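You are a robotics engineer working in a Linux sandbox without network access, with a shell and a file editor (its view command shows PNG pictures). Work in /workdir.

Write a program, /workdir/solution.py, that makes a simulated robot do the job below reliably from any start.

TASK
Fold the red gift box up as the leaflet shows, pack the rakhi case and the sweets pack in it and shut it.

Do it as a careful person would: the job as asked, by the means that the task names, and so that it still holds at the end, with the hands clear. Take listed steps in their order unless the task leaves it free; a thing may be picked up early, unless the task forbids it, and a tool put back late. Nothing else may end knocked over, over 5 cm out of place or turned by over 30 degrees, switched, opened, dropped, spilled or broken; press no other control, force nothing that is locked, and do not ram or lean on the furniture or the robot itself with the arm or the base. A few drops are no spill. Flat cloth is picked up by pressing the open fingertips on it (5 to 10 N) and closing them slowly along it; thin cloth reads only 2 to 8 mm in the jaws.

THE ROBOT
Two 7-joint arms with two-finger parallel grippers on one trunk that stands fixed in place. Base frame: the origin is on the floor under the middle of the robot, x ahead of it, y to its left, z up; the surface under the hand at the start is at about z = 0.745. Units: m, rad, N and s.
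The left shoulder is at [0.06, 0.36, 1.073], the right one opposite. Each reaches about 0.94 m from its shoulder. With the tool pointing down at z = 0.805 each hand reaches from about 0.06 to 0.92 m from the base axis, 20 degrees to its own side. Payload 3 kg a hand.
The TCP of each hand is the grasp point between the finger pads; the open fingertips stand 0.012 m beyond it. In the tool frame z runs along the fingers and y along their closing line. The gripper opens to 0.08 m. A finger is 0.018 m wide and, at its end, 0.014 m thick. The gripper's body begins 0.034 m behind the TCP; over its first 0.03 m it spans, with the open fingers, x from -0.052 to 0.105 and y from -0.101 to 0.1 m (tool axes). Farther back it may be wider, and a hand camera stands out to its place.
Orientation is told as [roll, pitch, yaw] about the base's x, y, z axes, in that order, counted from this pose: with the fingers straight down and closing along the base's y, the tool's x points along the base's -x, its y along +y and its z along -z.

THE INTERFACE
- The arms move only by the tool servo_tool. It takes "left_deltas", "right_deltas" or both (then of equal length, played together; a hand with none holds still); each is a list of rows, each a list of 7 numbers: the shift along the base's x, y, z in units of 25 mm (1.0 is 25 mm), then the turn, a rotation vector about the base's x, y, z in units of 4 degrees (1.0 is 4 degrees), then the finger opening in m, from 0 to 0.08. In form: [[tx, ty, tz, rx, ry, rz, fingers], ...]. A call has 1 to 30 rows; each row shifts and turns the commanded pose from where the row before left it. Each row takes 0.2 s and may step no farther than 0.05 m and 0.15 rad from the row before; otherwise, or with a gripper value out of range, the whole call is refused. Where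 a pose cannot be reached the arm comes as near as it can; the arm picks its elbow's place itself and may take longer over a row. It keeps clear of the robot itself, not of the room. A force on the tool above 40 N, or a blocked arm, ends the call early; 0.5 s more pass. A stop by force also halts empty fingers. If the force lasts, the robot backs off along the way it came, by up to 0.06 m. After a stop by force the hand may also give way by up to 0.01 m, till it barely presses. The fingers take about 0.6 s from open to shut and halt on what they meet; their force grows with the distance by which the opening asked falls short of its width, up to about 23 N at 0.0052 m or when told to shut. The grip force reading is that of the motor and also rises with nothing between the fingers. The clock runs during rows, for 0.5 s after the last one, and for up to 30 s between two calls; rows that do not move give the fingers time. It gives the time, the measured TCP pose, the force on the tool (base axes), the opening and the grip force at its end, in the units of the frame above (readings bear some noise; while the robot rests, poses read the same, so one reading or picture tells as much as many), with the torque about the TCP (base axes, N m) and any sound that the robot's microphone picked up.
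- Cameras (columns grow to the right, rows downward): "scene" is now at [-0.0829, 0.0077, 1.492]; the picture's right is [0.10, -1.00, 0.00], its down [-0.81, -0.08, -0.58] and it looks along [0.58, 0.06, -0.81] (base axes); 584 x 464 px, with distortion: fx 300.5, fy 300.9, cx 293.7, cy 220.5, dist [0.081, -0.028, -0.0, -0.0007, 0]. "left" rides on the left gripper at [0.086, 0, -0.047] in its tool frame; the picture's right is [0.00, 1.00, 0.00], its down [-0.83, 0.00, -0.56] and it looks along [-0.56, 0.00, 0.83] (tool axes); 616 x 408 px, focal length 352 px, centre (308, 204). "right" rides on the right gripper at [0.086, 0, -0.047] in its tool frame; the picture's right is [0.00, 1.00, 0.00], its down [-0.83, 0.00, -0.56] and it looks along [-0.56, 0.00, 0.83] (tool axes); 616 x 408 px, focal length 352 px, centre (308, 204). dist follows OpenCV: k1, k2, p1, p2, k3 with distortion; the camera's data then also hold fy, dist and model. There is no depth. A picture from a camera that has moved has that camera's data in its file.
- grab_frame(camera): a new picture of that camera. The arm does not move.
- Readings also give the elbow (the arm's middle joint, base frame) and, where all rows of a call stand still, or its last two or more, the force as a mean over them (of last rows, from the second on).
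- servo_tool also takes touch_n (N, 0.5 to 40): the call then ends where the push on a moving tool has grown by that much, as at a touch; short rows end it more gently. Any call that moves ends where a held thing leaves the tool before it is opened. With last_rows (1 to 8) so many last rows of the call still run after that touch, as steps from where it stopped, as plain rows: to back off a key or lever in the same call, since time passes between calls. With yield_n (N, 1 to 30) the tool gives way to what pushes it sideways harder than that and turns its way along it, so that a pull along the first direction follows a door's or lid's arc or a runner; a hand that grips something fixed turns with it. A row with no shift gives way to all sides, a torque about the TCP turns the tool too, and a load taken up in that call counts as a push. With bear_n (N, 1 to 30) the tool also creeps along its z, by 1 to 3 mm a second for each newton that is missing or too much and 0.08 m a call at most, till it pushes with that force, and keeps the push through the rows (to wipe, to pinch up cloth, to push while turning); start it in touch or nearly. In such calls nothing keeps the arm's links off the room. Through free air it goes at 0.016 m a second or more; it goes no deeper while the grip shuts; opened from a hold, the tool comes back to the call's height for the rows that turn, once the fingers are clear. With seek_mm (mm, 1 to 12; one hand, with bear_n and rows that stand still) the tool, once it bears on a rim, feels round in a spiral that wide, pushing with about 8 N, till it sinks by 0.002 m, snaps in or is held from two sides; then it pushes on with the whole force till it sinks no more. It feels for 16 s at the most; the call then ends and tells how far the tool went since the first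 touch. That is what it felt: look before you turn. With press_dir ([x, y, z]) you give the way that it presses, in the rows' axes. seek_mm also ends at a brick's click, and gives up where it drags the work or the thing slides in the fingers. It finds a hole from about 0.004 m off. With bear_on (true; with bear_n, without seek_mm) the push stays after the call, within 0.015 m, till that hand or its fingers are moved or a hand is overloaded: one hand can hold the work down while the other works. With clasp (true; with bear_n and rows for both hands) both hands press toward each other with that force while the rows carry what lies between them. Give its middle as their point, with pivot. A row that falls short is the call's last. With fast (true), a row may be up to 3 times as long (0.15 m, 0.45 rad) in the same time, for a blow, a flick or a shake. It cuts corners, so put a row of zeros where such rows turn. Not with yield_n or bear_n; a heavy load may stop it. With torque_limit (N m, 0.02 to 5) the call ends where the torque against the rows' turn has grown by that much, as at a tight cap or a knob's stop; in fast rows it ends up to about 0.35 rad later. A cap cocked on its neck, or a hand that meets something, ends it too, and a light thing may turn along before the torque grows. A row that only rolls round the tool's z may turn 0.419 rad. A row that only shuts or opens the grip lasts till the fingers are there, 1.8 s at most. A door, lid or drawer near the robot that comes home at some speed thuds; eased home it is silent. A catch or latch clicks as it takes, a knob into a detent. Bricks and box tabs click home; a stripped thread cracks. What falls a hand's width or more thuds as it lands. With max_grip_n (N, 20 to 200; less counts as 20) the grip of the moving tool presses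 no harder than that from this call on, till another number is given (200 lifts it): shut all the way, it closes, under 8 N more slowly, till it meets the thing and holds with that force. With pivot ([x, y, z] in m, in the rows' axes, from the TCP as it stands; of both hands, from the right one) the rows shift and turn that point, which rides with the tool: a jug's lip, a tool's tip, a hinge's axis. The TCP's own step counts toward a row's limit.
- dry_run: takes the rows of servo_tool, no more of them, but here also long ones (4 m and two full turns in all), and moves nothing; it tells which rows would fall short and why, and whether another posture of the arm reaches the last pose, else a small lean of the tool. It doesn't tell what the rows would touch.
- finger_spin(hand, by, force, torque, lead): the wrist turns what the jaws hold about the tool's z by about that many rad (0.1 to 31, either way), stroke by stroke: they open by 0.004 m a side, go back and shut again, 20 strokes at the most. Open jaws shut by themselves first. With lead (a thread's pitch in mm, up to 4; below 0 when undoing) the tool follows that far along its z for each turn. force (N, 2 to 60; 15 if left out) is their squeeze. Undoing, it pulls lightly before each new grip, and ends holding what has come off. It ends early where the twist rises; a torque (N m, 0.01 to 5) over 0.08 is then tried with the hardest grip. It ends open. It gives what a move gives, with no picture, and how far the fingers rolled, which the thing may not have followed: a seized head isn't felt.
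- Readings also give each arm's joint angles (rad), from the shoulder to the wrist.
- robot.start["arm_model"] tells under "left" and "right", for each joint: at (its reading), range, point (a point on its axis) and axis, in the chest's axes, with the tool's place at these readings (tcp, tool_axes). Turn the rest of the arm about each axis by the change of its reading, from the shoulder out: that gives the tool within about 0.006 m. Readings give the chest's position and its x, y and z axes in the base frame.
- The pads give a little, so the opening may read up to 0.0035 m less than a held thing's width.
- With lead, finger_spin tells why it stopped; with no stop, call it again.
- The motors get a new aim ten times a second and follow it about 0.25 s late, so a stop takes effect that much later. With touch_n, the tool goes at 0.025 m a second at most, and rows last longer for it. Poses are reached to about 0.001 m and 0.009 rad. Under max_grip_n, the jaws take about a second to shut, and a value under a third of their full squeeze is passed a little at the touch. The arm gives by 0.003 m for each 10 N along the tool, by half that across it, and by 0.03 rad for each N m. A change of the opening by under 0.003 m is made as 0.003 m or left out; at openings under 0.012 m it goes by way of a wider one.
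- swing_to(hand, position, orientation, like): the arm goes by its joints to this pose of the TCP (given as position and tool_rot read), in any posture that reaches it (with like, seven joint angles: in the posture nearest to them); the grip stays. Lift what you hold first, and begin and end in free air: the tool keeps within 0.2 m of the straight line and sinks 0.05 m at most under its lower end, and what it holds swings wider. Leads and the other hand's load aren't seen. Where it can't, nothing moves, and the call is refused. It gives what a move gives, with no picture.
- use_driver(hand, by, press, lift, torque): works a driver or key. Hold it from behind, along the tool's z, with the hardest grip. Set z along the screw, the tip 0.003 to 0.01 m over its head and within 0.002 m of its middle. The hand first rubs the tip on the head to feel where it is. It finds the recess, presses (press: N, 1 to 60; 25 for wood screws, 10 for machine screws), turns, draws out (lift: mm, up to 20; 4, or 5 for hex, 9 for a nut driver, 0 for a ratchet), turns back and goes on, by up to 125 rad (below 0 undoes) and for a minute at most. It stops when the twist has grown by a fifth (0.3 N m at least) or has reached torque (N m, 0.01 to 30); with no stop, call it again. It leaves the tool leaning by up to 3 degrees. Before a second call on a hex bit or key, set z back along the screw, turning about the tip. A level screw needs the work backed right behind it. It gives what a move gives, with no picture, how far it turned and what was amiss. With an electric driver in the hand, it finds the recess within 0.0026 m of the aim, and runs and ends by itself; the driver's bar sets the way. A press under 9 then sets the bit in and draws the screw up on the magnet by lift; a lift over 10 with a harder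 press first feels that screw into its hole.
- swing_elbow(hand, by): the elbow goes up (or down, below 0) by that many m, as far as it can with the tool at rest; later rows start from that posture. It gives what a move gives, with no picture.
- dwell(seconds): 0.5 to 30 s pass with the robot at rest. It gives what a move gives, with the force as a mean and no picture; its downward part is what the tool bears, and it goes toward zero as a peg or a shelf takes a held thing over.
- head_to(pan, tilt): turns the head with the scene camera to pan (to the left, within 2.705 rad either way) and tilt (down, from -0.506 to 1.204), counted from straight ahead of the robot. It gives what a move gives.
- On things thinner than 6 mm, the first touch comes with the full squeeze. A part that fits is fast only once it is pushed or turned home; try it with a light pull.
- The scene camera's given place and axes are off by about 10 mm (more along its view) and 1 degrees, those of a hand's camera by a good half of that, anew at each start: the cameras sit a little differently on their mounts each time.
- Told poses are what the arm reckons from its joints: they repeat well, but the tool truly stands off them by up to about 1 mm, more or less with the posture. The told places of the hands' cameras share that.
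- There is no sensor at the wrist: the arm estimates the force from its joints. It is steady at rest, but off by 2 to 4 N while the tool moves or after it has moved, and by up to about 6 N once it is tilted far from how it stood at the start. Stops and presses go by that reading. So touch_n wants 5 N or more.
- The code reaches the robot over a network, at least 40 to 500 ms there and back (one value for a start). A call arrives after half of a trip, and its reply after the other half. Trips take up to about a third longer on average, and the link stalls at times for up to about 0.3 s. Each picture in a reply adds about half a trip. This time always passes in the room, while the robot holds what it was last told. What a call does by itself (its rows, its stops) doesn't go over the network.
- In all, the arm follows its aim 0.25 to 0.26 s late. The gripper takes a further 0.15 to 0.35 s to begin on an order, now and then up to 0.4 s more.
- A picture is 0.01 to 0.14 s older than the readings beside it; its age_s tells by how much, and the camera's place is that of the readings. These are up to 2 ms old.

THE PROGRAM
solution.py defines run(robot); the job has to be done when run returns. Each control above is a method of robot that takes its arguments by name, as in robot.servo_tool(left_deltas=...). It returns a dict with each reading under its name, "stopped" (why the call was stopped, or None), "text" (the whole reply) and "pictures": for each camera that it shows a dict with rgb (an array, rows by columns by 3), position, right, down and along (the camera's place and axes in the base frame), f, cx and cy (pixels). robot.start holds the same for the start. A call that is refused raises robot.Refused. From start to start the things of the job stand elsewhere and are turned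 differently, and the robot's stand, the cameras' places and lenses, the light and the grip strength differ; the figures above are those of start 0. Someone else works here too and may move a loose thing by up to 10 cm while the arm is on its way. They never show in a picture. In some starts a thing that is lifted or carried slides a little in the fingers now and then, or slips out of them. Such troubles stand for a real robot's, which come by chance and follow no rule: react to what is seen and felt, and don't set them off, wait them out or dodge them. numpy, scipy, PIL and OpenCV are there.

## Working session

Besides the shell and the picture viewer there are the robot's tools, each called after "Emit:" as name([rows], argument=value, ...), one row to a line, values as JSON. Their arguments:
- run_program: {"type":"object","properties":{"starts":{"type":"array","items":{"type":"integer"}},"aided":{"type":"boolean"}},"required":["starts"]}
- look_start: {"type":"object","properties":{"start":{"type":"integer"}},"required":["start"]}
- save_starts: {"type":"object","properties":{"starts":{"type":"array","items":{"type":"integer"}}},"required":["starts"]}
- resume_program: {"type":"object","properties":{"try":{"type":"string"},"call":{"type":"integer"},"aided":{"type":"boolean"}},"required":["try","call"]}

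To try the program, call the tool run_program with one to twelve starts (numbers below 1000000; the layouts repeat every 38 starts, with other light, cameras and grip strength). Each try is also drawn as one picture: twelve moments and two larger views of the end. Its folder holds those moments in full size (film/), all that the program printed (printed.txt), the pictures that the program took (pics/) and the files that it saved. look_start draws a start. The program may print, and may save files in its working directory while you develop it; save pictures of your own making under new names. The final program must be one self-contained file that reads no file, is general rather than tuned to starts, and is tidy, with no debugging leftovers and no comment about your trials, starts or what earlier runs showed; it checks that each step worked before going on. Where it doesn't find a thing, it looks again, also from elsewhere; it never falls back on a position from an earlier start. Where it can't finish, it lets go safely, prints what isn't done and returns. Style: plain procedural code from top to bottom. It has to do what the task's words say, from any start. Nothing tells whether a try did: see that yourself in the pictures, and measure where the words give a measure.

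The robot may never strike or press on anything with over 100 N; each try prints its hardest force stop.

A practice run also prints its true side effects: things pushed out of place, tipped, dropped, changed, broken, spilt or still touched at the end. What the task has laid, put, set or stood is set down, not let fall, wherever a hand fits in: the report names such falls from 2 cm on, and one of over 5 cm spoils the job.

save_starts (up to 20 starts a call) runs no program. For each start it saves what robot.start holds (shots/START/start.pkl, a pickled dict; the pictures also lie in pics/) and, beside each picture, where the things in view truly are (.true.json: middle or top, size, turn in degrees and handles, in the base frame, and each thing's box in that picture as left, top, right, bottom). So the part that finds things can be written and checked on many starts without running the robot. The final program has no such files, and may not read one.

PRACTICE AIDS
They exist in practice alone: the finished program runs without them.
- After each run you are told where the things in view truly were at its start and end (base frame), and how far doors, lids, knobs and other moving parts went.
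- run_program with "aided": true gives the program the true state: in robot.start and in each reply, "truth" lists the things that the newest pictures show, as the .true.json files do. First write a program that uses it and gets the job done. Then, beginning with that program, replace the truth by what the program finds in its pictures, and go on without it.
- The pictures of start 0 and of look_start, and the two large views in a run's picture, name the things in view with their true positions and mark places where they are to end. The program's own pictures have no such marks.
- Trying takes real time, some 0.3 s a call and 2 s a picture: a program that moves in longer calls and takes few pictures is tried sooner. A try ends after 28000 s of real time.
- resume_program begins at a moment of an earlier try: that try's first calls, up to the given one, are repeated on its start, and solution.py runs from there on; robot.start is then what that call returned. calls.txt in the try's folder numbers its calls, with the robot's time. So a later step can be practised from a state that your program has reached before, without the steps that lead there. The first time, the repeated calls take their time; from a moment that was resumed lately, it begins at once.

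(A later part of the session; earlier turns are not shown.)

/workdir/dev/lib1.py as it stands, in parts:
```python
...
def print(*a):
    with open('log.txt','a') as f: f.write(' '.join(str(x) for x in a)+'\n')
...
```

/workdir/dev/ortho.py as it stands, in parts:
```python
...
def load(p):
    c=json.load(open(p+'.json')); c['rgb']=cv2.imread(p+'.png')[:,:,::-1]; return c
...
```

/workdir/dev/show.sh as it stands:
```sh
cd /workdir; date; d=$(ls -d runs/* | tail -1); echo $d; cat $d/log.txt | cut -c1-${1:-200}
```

```bash
cd /workdir; cat dev/ortho.py; python3 - <<'EOF'
import json,glob,numpy as np,pickle
for s in range(38):
    T={}
    for f in glob.glob(f'shots/{s}/pics/*.true.json'):
        t=json.load(open(f))
        for x in (t['things'] if isinstance(t,dict) else t): T[x['name']]=x
    g=lambda n:('%.2f %+.2f %4d'%(T[n]['centre'][0],T[n]['centre'][1],T[n].get('yaw',0)) if n in T else ' '*15)
    oth=[n+' '+g(n)[:10] for n in T if not n.startswith('red') and n not in('rakhi case','sweets pack','gift box leaflet')]
    print('%2d'%s,g('red gift box'),'|',g('rakhi case'),'|',g('sweets pack'),'|',g('gift box leaflet'),'| z%.3f'%T['red gift box']['centre'][2],*oth)
EOF
```

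```text
import json,numpy as np,cv2,sys
def load(p):
    c=json.load(open(p+'.json')); c['rgb']=cv2.imread(p+'.png')[:,:,::-1]; return c
def project(c,P):
    d=P-np.array(c['position']); 
    x=d@np.array(c['right']);y=d@np.array(c['down']);z=d@np.array(c['along'])
    x=x/z;y=y/z
    if 'dist' in c:
        k1,k2,p1,p2,k3=c['dist']; r=x*x+y*y; q=1+k1*r+k2*r*r+k3*r**3
        x,y=x*q+2*p1*x*y+p2*(r+2*x*x), y*q+p1*(r+2*y*y)+2*p2*x*y
    return np.stack([c['f']*x+c['cx'],c.get('fy',c['f'])*y+c['cy']],-1)
def ortho(c,cen,yaw,xr,yr,res,z=0.747):
    xs=np.arange(xr[0],xr[1],res); ys=np.arange(yr[1],yr[0],-res)
    X,Y=np.meshgrid(xs,ys)
    P=np.stack([cen[0]+np.cos(yaw)*X-np.sin(yaw)*Y,cen[1]+np.sin(yaw)*X+np.cos(yaw)*Y,0*X+z],-1)
    uv=project(c,P).astype(np.float32)
    return cv2.remap(np.ascontiguousarray(c['rgb']),uv[...,0],uv[...,1],cv2.INTER_CUBIC)
if __name__=='__main__':
    ims=[]
    for n in ('019','021','024'):
        c=load(f'runs/003_start0/pics/{n}_right')
        im=ortho(c,[0.451,0.09],np.radians(-140.4),(-0.15,0.15),(-0.2,0.32),0.0005).copy()
        for x in np.arange(-0.15,0.15,0.05):
            for y in np.arange(-0.2,0.32,0.05):
                cv2.drawMarker(im,(int(round((x+0.15)/0.0005)),int(round((0.32-y)/0.0005))),(0,255,255),cv2.MARKER_CROSS,8)
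        ims.append(im)
    cv2.imwrite('/tmp/m.png',np.hstack(ims)[:,:,::-1])
 0 0.45 +0.09 -141 | 0.43 +0.30 -178 | 0.47 -0.25   23 |                 | z0.746
 1 0.52 -0.06 -136 | 0.43 +0.20 -127 | 0.46 -0.34   35 |                 | z0.746 orange t-shirt 0.67 +0.35
 2 0.48 +0.03 -119 | 0.43 +0.29  112 | 0.50 -0.27  173 |                 | z0.746 orange t-shirt 0.67 +0.46
 3 0.69 +0.07  117 | 0.65 +0.33  -16 | 0.65 -0.28   94 |                 | z0.746
 4 0.47 -0.06  -71 | 0.50 +0.24  -58 | 0.52 -0.23 -174 | 0.96 -0.06  -92 | z0.746 orange t-shirt 0.72 +0.46
 5 0.51 +0.02  -72 | 0.45 +0.24 -113 | 0.44 -0.26  -73 |                 | z0.746 orange t-shirt 0.67 +0.41
 6 0.47 -0.12  -87 | 0.52 +0.16  -49 | 0.53 -0.33   44 |                 | z0.746 orange t-shirt 0.72 +0.35
 7 0.52 +0.00  -96 | 0.52 +0.26   63 | 0.48 -0.21  134 |                 | z0.746 orange t-shirt 0.72 +0.46
 8 0.53 -0.03 -125 | 0.54 +0.31 -137 | 0.49 -0.22 -131 |                 | z0.746 orange t-shirt 0.72 +0.46
 9 0.53 +0.04 -101 | 0.55 +0.36  -61 | 0.53 -0.18   64 |                 | z0.746
10 0.58 -0.12 -117 | 0.59 +0.16  135 | 0.59 -0.32  -61 |                 | z0.746 orange t-shirt 0.77 +0.35
11 0.57 -0.07  -94 | 0.59 +0.16  154 | 0.61 -0.27  -69 |                 | z0.746 orange t-shirt 0.77 +0.41
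12 0.53 -0.02  -97 | 0.57 +0.20   20 | 0.53 -0.31  167 |                 | z0.746
13 0.45 +0.10 -123 | 0.50 +0.31 -154 | 0.45 -0.21  101 |                 | z0.746 orange t-shirt 0.67 +0.46
14 0.47 -0.02  -89 | 0.55 +0.19 -168 | 0.55 -0.25  146 |                 | z0.746 orange t-shirt 0.72 +0.41
15 0.53 -0.03  -99 | 0.54 +0.28  127 | 0.56 -0.24   36 |                 | z0.746 orange t-shirt 0.77 +0.41
16 0.59 +0.03  124 | 0.54 +0.32 -112 | 0.51 -0.20   36 |                 | z0.746 orange t-shirt 0.72 +0.45
17 0.54 +0.01  -75 | 0.57 +0.31   91 | 0.57 -0.24  -21 |                 | z0.746 orange t-shirt 0.77 +0.45
18 0.58 -0.02  -88 | 0.56 +0.20 -160 | 0.56 -0.25  -33 |                 | z0.746 orange t-shirt 0.77 +0.41
19 0.47 +0.08 -109 | 0.48 +0.29 -163 | 0.44 -0.18  123 |                 | z0.746
20 0.45 -0.03  -84 | 0.44 +0.26  -37 | 0.46 -0.21  159 |                 | z0.746 orange t-shirt 0.67 +0.46
21 0.54 +0.11  -69 | 0.54 +0.37  -27 | 0.58 -0.14   15 |                 | z0.746 orange t-shirt 0.77 +0.51
22 0.57 -0.07  -62 | 0.61 +0.30  -78 | 0.65 -0.26   82 |                 | z0.746
23 0.56 +0.06  -63 | 0.53 +0.37 -111 | 0.56 -0.23  176 |                 | z0.746
24 0.57 -0.04 -101 | 0.57 +0.20  -63 | 0.54 -0.24  -58 |                 | z0.746 orange t-shirt 0.77 +0.41
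25 0.57 +0.02 -110 | 0.57 +0.30  146 | 0.54 -0.22   48 |                 | z0.746
26 0.49 +0.01  -86 | 0.44 +0.30  -63 | 0.45 -0.28   27 |                 | z0.746 orange t-shirt 0.67 +0.45
27 0.49 -0.03  -60 | 0.52 +0.24    9 | 0.52 -0.26 -151 |                 | z0.746
28 0.45 -0.03 -123 | 0.48 +0.25  172 | 0.44 -0.32  -96 |                 | z0.746 orange t-shirt 0.67 +0.41
29 0.46 -0.01  -74 | 0.50 +0.26   60 | 0.44 -0.28  -83 |                 | z0.746 orange t-shirt 0.67 +0.46
30 0.49 -0.12  -62 | 0.49 +0.23 -178 | 0.54 -0.31   60 |                 | z0.746 orange t-shirt 0.72 +0.40
31 0.57 +0.02 -102 | 0.53 +0.25   91 | 0.54 -0.18   26 |                 | z0.746 orange t-shirt 0.77 +0.46
32 0.53 +0.06  -85 | 0.54 +0.30  -16 | 0.56 -0.21  150 |                 | z0.746 orange t-shirt 0.77 +0.46
33 0.53 -0.01  -85 | 0.51 +0.18   25 | 0.55 -0.23  -75 |                 | z0.746 orange t-shirt 0.72 +0.41
34 0.48 -0.02  -68 | 0.53 +0.19 -153 | 0.52 -0.28 -135 |                 | z0.746 orange t-shirt 0.72 +0.41
35 0.54 -0.13  -85 | 0.57 +0.10 -169 | 0.56 -0.33    9 |                 | z0.746 orange t-shirt 0.77 +0.35
36 0.58 +0.01 -118 | 0.55 +0.29   -1 | 0.58 -0.23 -136 |                 | z0.746 orange t-shirt 0.77 +0.50
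37 0.57 +0.06  -81 | 0.54 +0.35 -109 | 0.59 -0.12  106 |                 | z0.746 orange t-shirt 0.77 +0.51
```

```bash
cd /workdir/dev; ls; echo ------; cat lib1.py
```

```text
e1.py
e10.py
e11.py
e12.py
e13.py
e14.py
e15.py
e16.py
e17.py
e18.py
e19.py
e2.py
e20.py
e21.py
e22.py
e23.py
e24.py
e25.py
e3.py
e4.py
e5.py
e6.py
e7.py
e8.py
e9.py
f1.py
f2.py
geo.py
lib0.py
lib1.py
ortho.py
sh2.sh
show.sh
------
import numpy as np, cv2, time
from scipy.spatial.transform import Rotation as Rot
R0=np.diag([-1.,1,-1])
D=np.radians
def rpy(r): return Rot.from_euler('xyz',r).as_matrix()@R0
def rv(v): return Rot.from_rotvec(v).as_matrix()
def pose(rep,h): return np.array(rep[h+'_position'],float), rpy(rep[h+'_tool_rot'])
class S: pass
np.set_printoptions(suppress=True,precision=1)
def print(*a):
    with open('log.txt','a') as f: f.write(' '.join(str(x) for x in a)+'\n')
def init(robot):
    S.robot=robot; S.strict=False; S.rep=robot.start if 'left_position' in robot.start else robot.dwell(seconds=0.5); S.cmd={}
    S.keys=set(S.rep)
    for h in ('left','right'):
        p,R=pose(S.rep,h); S.cmd[h]=[p,R,S.rep[h+'_gripper_width']]
def sync(h):
    p,R=pose(S.rep,h); S.cmd[h][0]=p; S.cmd[h][1]=R
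def play(paths,v=0.04,w=0.12,hold=0,**k):
    """paths: {hand:[(p,R,g),...]}; None keeps the last value"""
    n=max(len(x) for x in paths.values()); seq={h:[] for h in paths}
    cur={h:list(S.cmd[h]) for h in paths}
    for i in range(n):
        nxt={}; m=1
        for h,x in paths.items():
            t=x[i] if i<len(x) else (None,None,None)
            t=[c if a is None else a for a,c in zip(t,cur[h])]; t[0]=np.array(t[0],float); nxt[h]=t
            r=Rot.from_matrix(t[1]@cur[h][1].T).as_rotvec()
            m=max(m,int(np.ceil(np.linalg.norm(t[0]-cur[h][0])/v-1e-6)),int(np.ceil(np.linalg.norm(r)/w-1e-6)))
        for h,t in nxt.items():
            r=Rot.from_matrix(t[1]@cur[h][1].T).as_rotvec(); d=t[0]-cur[h][0]
            for j in range(1,m+1):
                seq[h].append(([float(a) for a in d/m/0.025]+[float(a) for a in r/m/D(4)]+[float(t[2])],[cur[h][0]+d*j/m,rv(r*j/m)@cur[h][1],t[2]]))
            cur[h]=t
    for h in seq:
        for _ in range(hold): seq[h].append(([0.]*6+[float(cur[h][2])],list(cur[h])))
    N=len(next(iter(seq.values())))
    for i in range(0,N,30):
        S.rep=S.robot.servo_tool(**{h+'_deltas':[a for a,_ in seq[h][i:i+30]] for h in seq},**k)
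        for h in seq: S.cmd[h]=list(seq[h][min(N,i+30)-1][1])
        if S.rep['stopped']:
            if 'touch_n' not in k: print('STOP',S.rep['stopped'])
            for h in S.cmd: sync(h)
            return False
        for l in S.rep['text'].split('\n'):
            if l.split(':')[0] not in S.keys and not 'joints allow' in l and not 'mean' in l and not 'still pressing' in l and not 'stops so far' in l: print('NOTE',l[:300])
        if 'out of reach' in S.rep['text']:
            for h in seq: sync(h)
            if S.strict: raise SystemExit
            return False
    return True
def go(h,p=None,R=None,g=None,**k): return play({h:[(p,R,g)]},**k)
def truth(cams=('scene',)):
    T={}
    for c in cams:
        r=S.robot.grab_frame(camera=c)
        t=r['truth']
        for x in (t['things'] if isinstance(t,dict) else t): T[x['name'].replace('red gift box ','')]=x
    return T
SH={'left side':'LS','right side':'RS','left front ear':'LFE','right front ear':'RFE','left back ear':'LBE','right back ear':'RBE','front wall':'FW','wall top':'WT','inner wall':'IW','back wall':'BW','lid':'LID','left lid wing':'LW','right lid wing':'RW','lid flap':'FL'}
def angles(tag,cams=('scene',),only=None):
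    T=truth(cams); b=T.get('red gift box')
    print('%s t=%.0f'%(tag,S.rep['time_s']),' '.join('%s=%.1f'%(s,T[n]['now']) for n,s in SH.items() if n in T and (abs(T[n]['now'])>0.5 or s==only)), (b['centre'],b['yaw'],b['tilt']) if b else '')
    return T
def setbox(T):
    b=T['red gift box']; S.c=np.array(b['centre'][:2]+[0.745]); y=D(b['yaw'])
    ps=[(np.array(T[n]['pivot'][:2]),q) for n,q in (('lid',(0,.1216)),('back wall',(0,.0766)),('front wall',(0,-.0766)),('wall top',(0,-.1216)),('left side',(-.0815,0)),('right side',(.0815,0)),('lid flap',(0,.2648)),('inner wall',(0,-.1283)),('left lid wing',(-.077,.1933)),('right lid wing',(.077,.1933))) if n in T]
    if not all(abs(x.get('now',0))<2 for n,x in T.items() if n in ('back wall','front wall','lid','wall top')):
        ps=[(p,q) for p,q in ps if abs(q[1])<.1]
    if len(ps)>1:
        A=np.array([p for p,q in ps]);Q=np.array([q for p,q in ps]); a=A-A.mean(0);q=Q-Q.mean(0)
        y=np.arctan2((q[:,0]*a[:,1]-q[:,1]*a[:,0]).sum(),(q*a).sum()); S.c[:2]=A.mean(0)-rv([0,0,y])[:2,:2]@Q.mean(0)
    S.B=rv([0,0,y])
def W(u,v,z): return S.c+S.B@np.array([u,v,z])/1000
def Bx(p): return S.B.T@(np.array(p)-S.c)*1000
def ori(cam,lean=(0,0)):
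    """cam: direction (deg, box frame, 0=+u) of the tool's x; lean: (deg toward +u, deg toward +v) of the hand's top"""
    c=D(cam); R=np.array([[np.cos(c),np.sin(c),0],[np.sin(c),-np.cos(c),0],[0,0,-1.]])
    return S.B@rv([-D(lean[1]),D(lean[0]),0])@R
def at(u,v,z,R,tp=(0,0,12.3)):
    return W(u,v,z)-R@np.array(tp)/1000
def pr(tag,h):
    r=S.rep; p,R=pose(r,h)
    print(tag,h[0],'tip',np.round(Bx(p+R@[0,0,.0123]),1),'err',np.round(S.B.T@(p-S.cmd[h][0])*1000,1),'F',np.round(S.B.T@r.get(h+'_mean force',r[h+'_force']),1),'w',r[h+'_gripper_width'])
def row(a,b,g=0.0):
    return [float(x) for x in (b[0]-a[0])/0.025]+[float(x) for x in Rot.from_matrix(b[1]@a[1].T).as_rotvec()/D(4)]+[g]
def dry(paths):
    k={}
    n=max(len(x) for x in paths.values())
    for h,x in paths.items():
        x=[S.cmd[h]]+list(x)+[x[-1]]*(n-len(x))
        k[h+'_deltas']=[row(a,b,b[2]) for a,b in zip(x,x[1:])]
    return S.robot.dry_run(**k)
HAND={1:'right',-1:'left'}
TIP=12.4
def yside(R,d):
    """sign of the tool's y that points along box direction d=(du,dv)"""
    return np.sign((S.B.T@R)[:2,1]@np.array(d,float))
def pin_pose(s,u,v,z,lean=20,g=0.08):
    R=ori(90-90*s,(s*lean,0)); return (at(u,v,z,R,(9 if lean else 0,0,TIP)),R,g)
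def press(h,n=22,**k):
    """from touching: push down n newtons"""
    d=n/2600; return go(h,S.cmd[h][0]+np.array([-0.3*d,0,-d]),v=0.003,hold=2,**k)
def snd():
    for l in S.rep['text'].split('\n'):
        if 'click' in l or 'sound' in l or 'thud' in l: print('SND',l[:200])
```

```bash
cd /workdir/dev; cat f1.py; echo -------; cat f2.py; echo ------; cat e22.py; cat sh2.sh
```

```text
def up(h,dz=0.1,**k): return go(h,S.cmd[h][0]+[0,0,dz],**k)
def pin(s,u,v=0,n=26,z=3,g=0.08):
    h=HAND[s]
    play({h:[pin_pose(s,u,v,110,0,g),pin_pose(s,u,v,z+10,0,g)]}); go(h,*pin_pose(s,u,v,z,0,g),v=0.004); press(h,n)
def unpin(s,u=170):
    h=HAND[s]; p=Bx(pose(S.rep,h)[0]); g=S.cmd[h][2]
    go(h,W(p[0],p[1],p[2]+6),v=0.005); play({h:[(W(p[0],p[1],120),None,g),(W(s*u,p[1],150),None,g)]})
def side_pose(s,a,lean,d,sq=0):
    R=ori(90-90*s,(s*lean,0)); c,n=np.cos(D(a)),np.sin(D(a))
    if a<90-lean:
        q=(45.2-sq)*np.array([c,n])+1.5*np.array([n,-c])-d*np.array([np.sin(D(lean)),np.cos(D(lean))])
    else: q=(45.2-d)*np.array([c,n])+(1.5-sq)*np.array([n,-c])
    return (at(s*(81.5+q[0]),0,1.5+q[1],R,(-9,0,TIP)),R,0)
def fold_side(s,top=158):
    h=HAND[s]; R=ori(90-90*s,(s*10,0))
    play({h:[(at(s*134,0,110,R,(-9,0,TIP)),R,0),(at(s*134,0,12,R,(-9,0,TIP)),R,0)]})
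    go(h,at(s*131,0,3.3,R,(-9,0,TIP)),v=0.004)
    play({h:[side_pose(s,*x) for x in ((10,10,4.4,2),(15,12,4,3),(20,15,4,3),(30,20,4.5,3),(45,20,6,2),(60,20,8,1),(75,20,9,0),(90,20,9,0),(105,20,9,0),(120,20,9,0),(135,20,9,0),(top,20,9,0))]},v=0.006,hold=2)
    S.robot.dwell(seconds=20); pr('side',h); angles('',(h,))
    play({h:[side_pose(s,a,20,9) for a in (140,125,110,95,80,70)]},v=0.012)
    go(h,S.cmd[h][0]+S.B@[s*0.02,0,0.08]); angles('rel',(h,))
def ear_pose(s,t,e,dz=0,sig=84,r=33,lean=10):
    """s: side, t: -1 front, +1 back"""
    R=ori(90-90*s,(s*lean,0)); c,n=np.cos(D(e)),np.sin(D(e))
    a,v,b=-r*n+1.5*c,73+r*c+1.5*n,41
    u=81.5+a*np.sin(D(sig))+b*np.cos(D(sig)); z=1.5+b*np.sin(D(sig))-a*np.cos(D(sig))
    u+=9*np.clip(c/0.35,-1,1)-10*np.tan(D(lean)); v+=13.2*np.clip(n/0.35,-1,1)
    return (at(s*u,t*v,z-10+dz,R),R,0)
def fold_ear(s,t,top=165):
    h=HAND[s]
    play({h:[ear_pose(s,t,-45,70),ear_pose(s,t,-45,25)]})
    assert go(h,*ear_pose(s,t,-45),v=0.008)
    assert play({h:[ear_pose(s,t,e) for e in np.linspace(-30,top,14)]},v=0.008,hold=2); pr('ear',h); pr('',HAND[-s]); angles('',(h,))
    play({h:[ear_pose(s,t,e) for e in np.linspace(top,65,7)[1:]]+[ear_pose(s,t,65,60)]},v=0.015); angles('rel',(h,))
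def pad_lift(h,cam,P,out,L,top,back,want=1.4,step=7,g=0.05,log=True):
    P=np.array(P,float); out=np.array(out,float)
    R=ori(cam,3*out); tp=(0,g*500*yside(R,out),TIP)
    def arc(a,r):
        q=P+out*((L+r)*np.cos(D(a))-L); return (at(q[0],q[1],0.2+(L+r)*np.sin(D(a)),R,tp),R,g)
    p=arc(0,8)[0]
    play({h:[(p+[0,0,0.11],R,g),(p+[0,0,0.012],R,g)]}); go(h,p,v=0.004)
    w0=S.rep[h+'_gripper_width']; r=0; 
    def load(): return (S.rep[h+'_gripper_width']-w0)*1000
    for i in range(6):
        go(h,*arc(0,r),v=0.003,hold=1)
        if abs(load()-want)<0.25: break
        r-=np.clip((want-load())/0.42,-2.5,2.5)
    print('contact r=%.1f w=%.1f'%(r,load()))
    n=int(np.ceil(D(top)*L/step)); path=[]; drift=0
    for a in np.linspace(0,top,n+1)[1:]:
        e=np.clip((want-load())/0.42,-2,2); drift=0.6*drift+0.3*e; r-=0.7*e+drift
        assert go(h,*arc(a,r),v=0.005); path.append((a,r))
        if log: angles('a=%.0f r=%.1f w=%.1f'%(a,r,load()),(h,))
        if load()<0.15: print('LOST'); return False
    play({h:[arc(a,r+2) for a,r in path[::-1] if a>back]+[arc(back,15)]},v=0.008); 
    go(h,S.cmd[h][0]+[0,0,0.05]); angles('rel',(h,)); return True
def nudge(s):
    h=HAND[s]
    assert play({h:[side_pose(s,50,20,-30),side_pose(s,55,20,9)]},v=0.03)
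    assert play({h:[side_pose(s,a,20,9) for a in (70,85,94,85,70,55)]},v=0.008); go(h,W(s*170,0,150)); angles('nudge',(h,))
def front_pose(v,z,lean,g,u=45):
    """leading edge of the rear finger at (v,z)"""
    R=ori(0,(0,-lean)); return (at(u,v,z,R,(0,(g*500+13.2)*yside(R,(0,1)),TIP)),R,g)
def chain_pose(a,lean,d,sq,g):
    c,n=np.cos(D(a)),np.sin(D(a))
    if a<90-lean: q=(97-sq)*np.array([c,n])+1.5*np.array([n,-c])-d*np.array([np.sin(D(lean)),np.cos(D(lean))])
    else: q=(97-d)*np.array([c,n])+(1.5-sq)*np.array([n,-c])
    return front_pose(-76.5-q[0],1.5+q[1],lean,g)
def over_pose(psi,rho,lean,g):
    a=D(psi); v=-76.5+6.7*np.sin(a/2)+rho*np.sin(a)-1.5*np.cos(a); z=46.6+6.7*np.cos(a/2)+rho*np.cos(a)+1.5*np.sin(a)
    return front_pose(v,z,lean,g)
def front_second(u=45):
    h='right'; g=0.05; R=ori(0,(0,-4)); tp=(0,g*500*yside(R,(0,-1)),TIP)
    def P(phi,r): return (at(u,-76.5-r*np.cos(D(phi)),0.6+r*np.sin(D(phi)),R,tp),R,g)
    assert go(h,P(0,106)[0]+[0,0,0.012],R,g); assert go(h,*P(0,104),v=0.004)
    pts=[(0,94.5),(8,93.5),(16,92),(24,90),(32,88),(42,85.5),(52,83),(62,81),(72,80)]
    for x in pts:
        assert go(h,*P(*x),v=0.004); angles('phi%d w=%.4f'%(x[0],S.rep[h+'_gripper_width']),(h,))
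    play({h:[P(a,r+3) for a,r in pts[::-1] if a>20]+[P(20,110)]},v=0.008); angles('rel',(h,))
-------
def about(P,ax,a,p,R):
    Q=S.B@rv(np.array(ax,float)*D(a))@S.B.T; c=W(*P); return (c+Q@(p-c),Q@R,None)
def grip_front(s,u=45):
    h=HAND[s]; R=ori(90-90*s)
    play({h:[(at(s*u,-73.2,120,R),R,0.04),(at(s*u,-73.2,60,R),R,0.04)]}); assert go(h,at(s*u,-73.2,20,R),v=0.01); go(h,g=0,hold=5); pr('grip',h)
def ungrip(s):
    h=HAND[s]; go(h,g=0.04,hold=4); up(h,0.1)
def pin2(h,cam,u,v,g,n):
    R=ori(cam); play({h:[(at(u,v,110,R),R,g),(at(u,v,14,R),R,g)]}); go(h,at(u,v,3,R),v=0.004); press(h,n)
def rock(h,P,ax,top):
    p,R,_=S.cmd[h]; o='left' if h=='right' else 'right'
    assert play({h:[about(P,ax,a,p,R) for a in np.linspace(0,top,9)[1:]]},v=0.015,hold=10); angles('top',('scene','right','left'))
    assert play({h:[about(P,ax,a,p,R) for a in np.linspace(top,0.6*top,5)[1:]]},v=0.015); lift_off(o)
    assert play({h:[about(P,ax,a,p,R) for a in np.linspace(0.6*top,0,6)[1:]]},v=0.015); angles('back',('scene','right','left'))
def lift_off(h):
    go(h,pose(S.rep,h)[0]+[0,0,0.012],v=0.004); up(h,0.11)
def edge_pose(h,P,o,r,z,lean):
    o=np.array(o,float); R=ori(0 if h=='right' else 180,lean*o); x=np.array(P)+o*r
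    tp=(-9,0,TIP) if o[0] else (0,-13.2*yside(R,o),TIP)
    return (at(x[0],x[1],z,R,tp),R,0)
def flap_pose(h,P,o,L,a,lean,d,sq=0):
    c,n=np.cos(D(a)),np.sin(D(a))
    if a<90-lean: q=(L-sq)*np.array([c,n])+1.5*np.array([n,-c])-d*np.array([np.sin(D(lean)),np.cos(D(lean))])
    else: q=(L-d)*np.array([c,n])+(1.5-sq)*np.array([n,-c])
    return edge_pose(h,P,o,q[0],1.5+q[1],lean)
def fold_flap(h,P,o,L,top=178,wait=0):
    z0=3.3 if o[0] else 4.8
    assert play({h:[edge_pose(h,P,o,L+8,110,10),edge_pose(h,P,o,L+8,14,10)]}); assert go(h,*edge_pose(h,P,o,L+5,z0,10),v=0.004)
    for x in ((14,10,4.4 if o[0] else 3.5,2),(20,13,4,3),(30,17,4.5,3),(45,17,6,2),(60,17,8,1),(75,17,9,0),(90,17,9,0),(105,17,9,0),(120,17,9,0),(135,17,9,0),(150,17,9,0),(165,12,9,0),(top,8 if top>165 else 17,9,0)):
        if x[0]>top: continue
        assert go(h,*flap_pose(h,P,o,L,*x),v=0.006)
        if x[0] in (30,60,top): pr(str(x[0]),h); angles('',(h,))
    if wait: S.robot.dwell(seconds=wait)
    play({h:[flap_pose(h,P,o,L,a,17,9) for a in np.linspace(top,0.42*top,7)[1:]]},v=0.012)
    go(h,S.cmd[h][0]+S.B@[o[0]*0.02,o[1]*0.02,0.09]); angles('rel',(h,))
def e2(a): return np.array([np.cos(D(a)),np.sin(D(a))])
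def lid_pose(b,l,s,lean,gap=0,u=35):
    R=ori(90,(0,lean)); q=np.array([76.5,1.5])+45.1*e2(b)+(1.5+gap)*e2(b+l-90)
    if b+l<90-lean: q=q+143.2*e2(b+l)-(143.2-s)*e2(90-lean)
    else: q=q+s*e2(b+l)
    return (at(u,q[0],q[1],R,(-9,0,TIP)),R,0)
def brace(u=-50):
    R=ori(-90,(0,-32)); P=lambda dz:(at(u,-78,48+dz,R,(-3,0,TIP)),R,0)
    assert play({'left':[P(90),P(10)]}); assert go('left',*P(0),v=0.004); press('left',16); pr('brace','left')
def tilt():
    h='right'; R=ori(0); play({h:[(at(40,-73.2,120,R),R,0.04),(at(40,-73.2,60,R),R,0.04)]}); assert go(h,at(40,-73.2,9,R),v=0.008); go(h,g=0,hold=5); p,R,_=S.cmd[h]
    assert play({h:[about((0,76.5,1.5),(-1,0,0),x,p,R) for x in np.linspace(0,88,12)[1:]]},v=0.015,hold=10)
    assert play({h:[about((0,76.5,1.5),(-1,0,0),x,p,R) for x in np.linspace(80,0,11)]},v=0.015,hold=2); ungrip(1); go(h,W(220,100,200)); setbox(angles('rest',('scene',)))
def shut(log=(78,84,90,94,98)):
    h='right'
    p,R,_=lid_pose(30,0,123,30,0); p=p+S.B@[0,0.03,0]
    assert play({h:[(W(200,250,200),ori(90),0),(p+[0,0,0.1],R,0),(p,R,0)]})
    go('left',W(-150,-100,170),ori(-90)); brace()
    for x in ((30,0,123,30),(38,0,123,30),(48,5,123,30),(58,10,123,30),(66,14,120,30),(74,19,118,32),(82,24,115,35),(88,26,85,35),(90,30,60,35),(90,38,60,33),(90,46,60,30),(90,54,60,26),(90,62,60,20),(90,70,60,14),(90,78,60,8),(90,84,60,3),(90,90,60,0),(90,94,60,0),(90,98,60,0)):
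        ok=go(h,*lid_pose(*x),v=0.008,hold=1)
        if x[1] in log: pr(str(x[:2]),h); angles('',(h,'left'))
        if not ok: return
    up(h,0.015,v=0.004); angles('rel',(h,'left')); up(h,0.1); angles('rel',(h,'left'))
def lid2(b,l,s,lean,deep=0,u=15,g=0.06):
    R=ori(0,(0,lean)); q=np.array([76.5,1.5])+45.1*e2(b)+1.5*e2(b+l-90)
    if b+l<90-lean: q=q+143.2*e2(b+l)-(143.2-s)*e2(90-lean)
    else: q=q+s*e2(b+l)
    q=q-deep*e2(90-lean/2)
    return (at(u,q[0],q[1],R,(0,-(g*500+13.2)*yside(R,(0,1)),TIP)),R,g)
def tuck_pose(l,f,r,gap=0,u=-20):
    R=ori(-90,(0,-38)); q=np.array([76.5,46.6])+143.2*e2(90+l)+r*e2(90+l+f)+(1.5+gap)*e2(l+f)
    return (at(u,q[0],q[1],R,(-9,0,TIP)),R,0)
def shut2():
    h='right'; L='left'
    def A(tag): pr(tag,h); pr('',L); angles('',(h,L))
    p,R,g=lid2(30,0,130,30); p=p+S.B@[0,0.03,0]
    assert play({h:[(W(200,250,220),ori(0),g),(p+[0,0,0.11],R,g),(p,R,g)]})
    go(L,W(-150,-100,170),ori(-90),0)
    R=ori(-90,(0,-38)); P=lambda dz:(at(-20,-78,48+dz,R,(-4,0,TIP)),R,0)
    assert play({L:[P(90),P(10)]}); assert go(L,*P(0),v=0.004); press(L,16)
    assert play({h:[lid2(*x) for x in ((30,0,130,30),(40,0,130,30),(52,1,130,30),(64,3,128,30),(76,5,126,32),(88,8,122,36),(90,18,108,40),(90,28,90,40),(90,36,80,40),(90,46,80,36))]},v=0.008,hold=1); A('46')
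    assert play({L:[P(3),(at(-20,-125,70,R,(-9,0,TIP)),R,0)]},v=0.01)
    assert play({h:[lid2(*x) for x in ((90,54,80,32),(90,62,80,27),(90,68,80,22),(90,72,80,18))]},v=0.008,hold=1); A('72')
    assert go(h,*lid2(90,72,80,18,6),v=0.003,hold=1); A('pin')
    assert go(L,*tuck_pose(72,55,27,6),v=0.01)
    for f in (65,80,95,106):
        assert go(L,*tuck_pose(72,f,27),v=0.004,hold=1); A('f%d'%f)
    for l,r in ((75,22),(78,15)):
        assert play({h:[lid2(90,l,80,90-l,6)],L:[tuck_pose(l,106,r)]},v=0.003,hold=1); A('l%d'%l)
    go(L,S.cmd[L][0]+S.B@[0,-0.04,0.01],v=0.006); A('off')
    assert play({h:[lid2(90,l,80,90-l,6) for l in (82,86,90,93)]},v=0.004,hold=2); A('home')
    S.robot.dwell(seconds=10)
    up(h,0.015,v=0.003); angles('rel',(h,L)); up(h,0.1); angles('rel',(h,L))
    for i in range(3): S.rep=S.robot.dwell(seconds=20); angles('wait',(h,L))
------
def run(robot):
    init(robot)
    setbox(angles('pull',('scene',)))
    go('right',W(170,280,150))
    pin2('left',180,-50,175,0.07,26); fold_flap('right',(50,264.8),(0,1),35.7,top=115,wait=8); lift_off('left'); play({'right':[(W(200,100,170),ori(0),0)],'left':[(W(-200,100,170),ori(180),0)]}); setbox(angles('FL',('scene',)))
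    tilt(); shut2()
bash /workdir/dev/show.sh 300 | sed -E "s/ ($1)=[-0-9.]*//g; s/err \[[^]]*\]//; s/  */ /g; s/, 0\.74[67]\]/]/"
```

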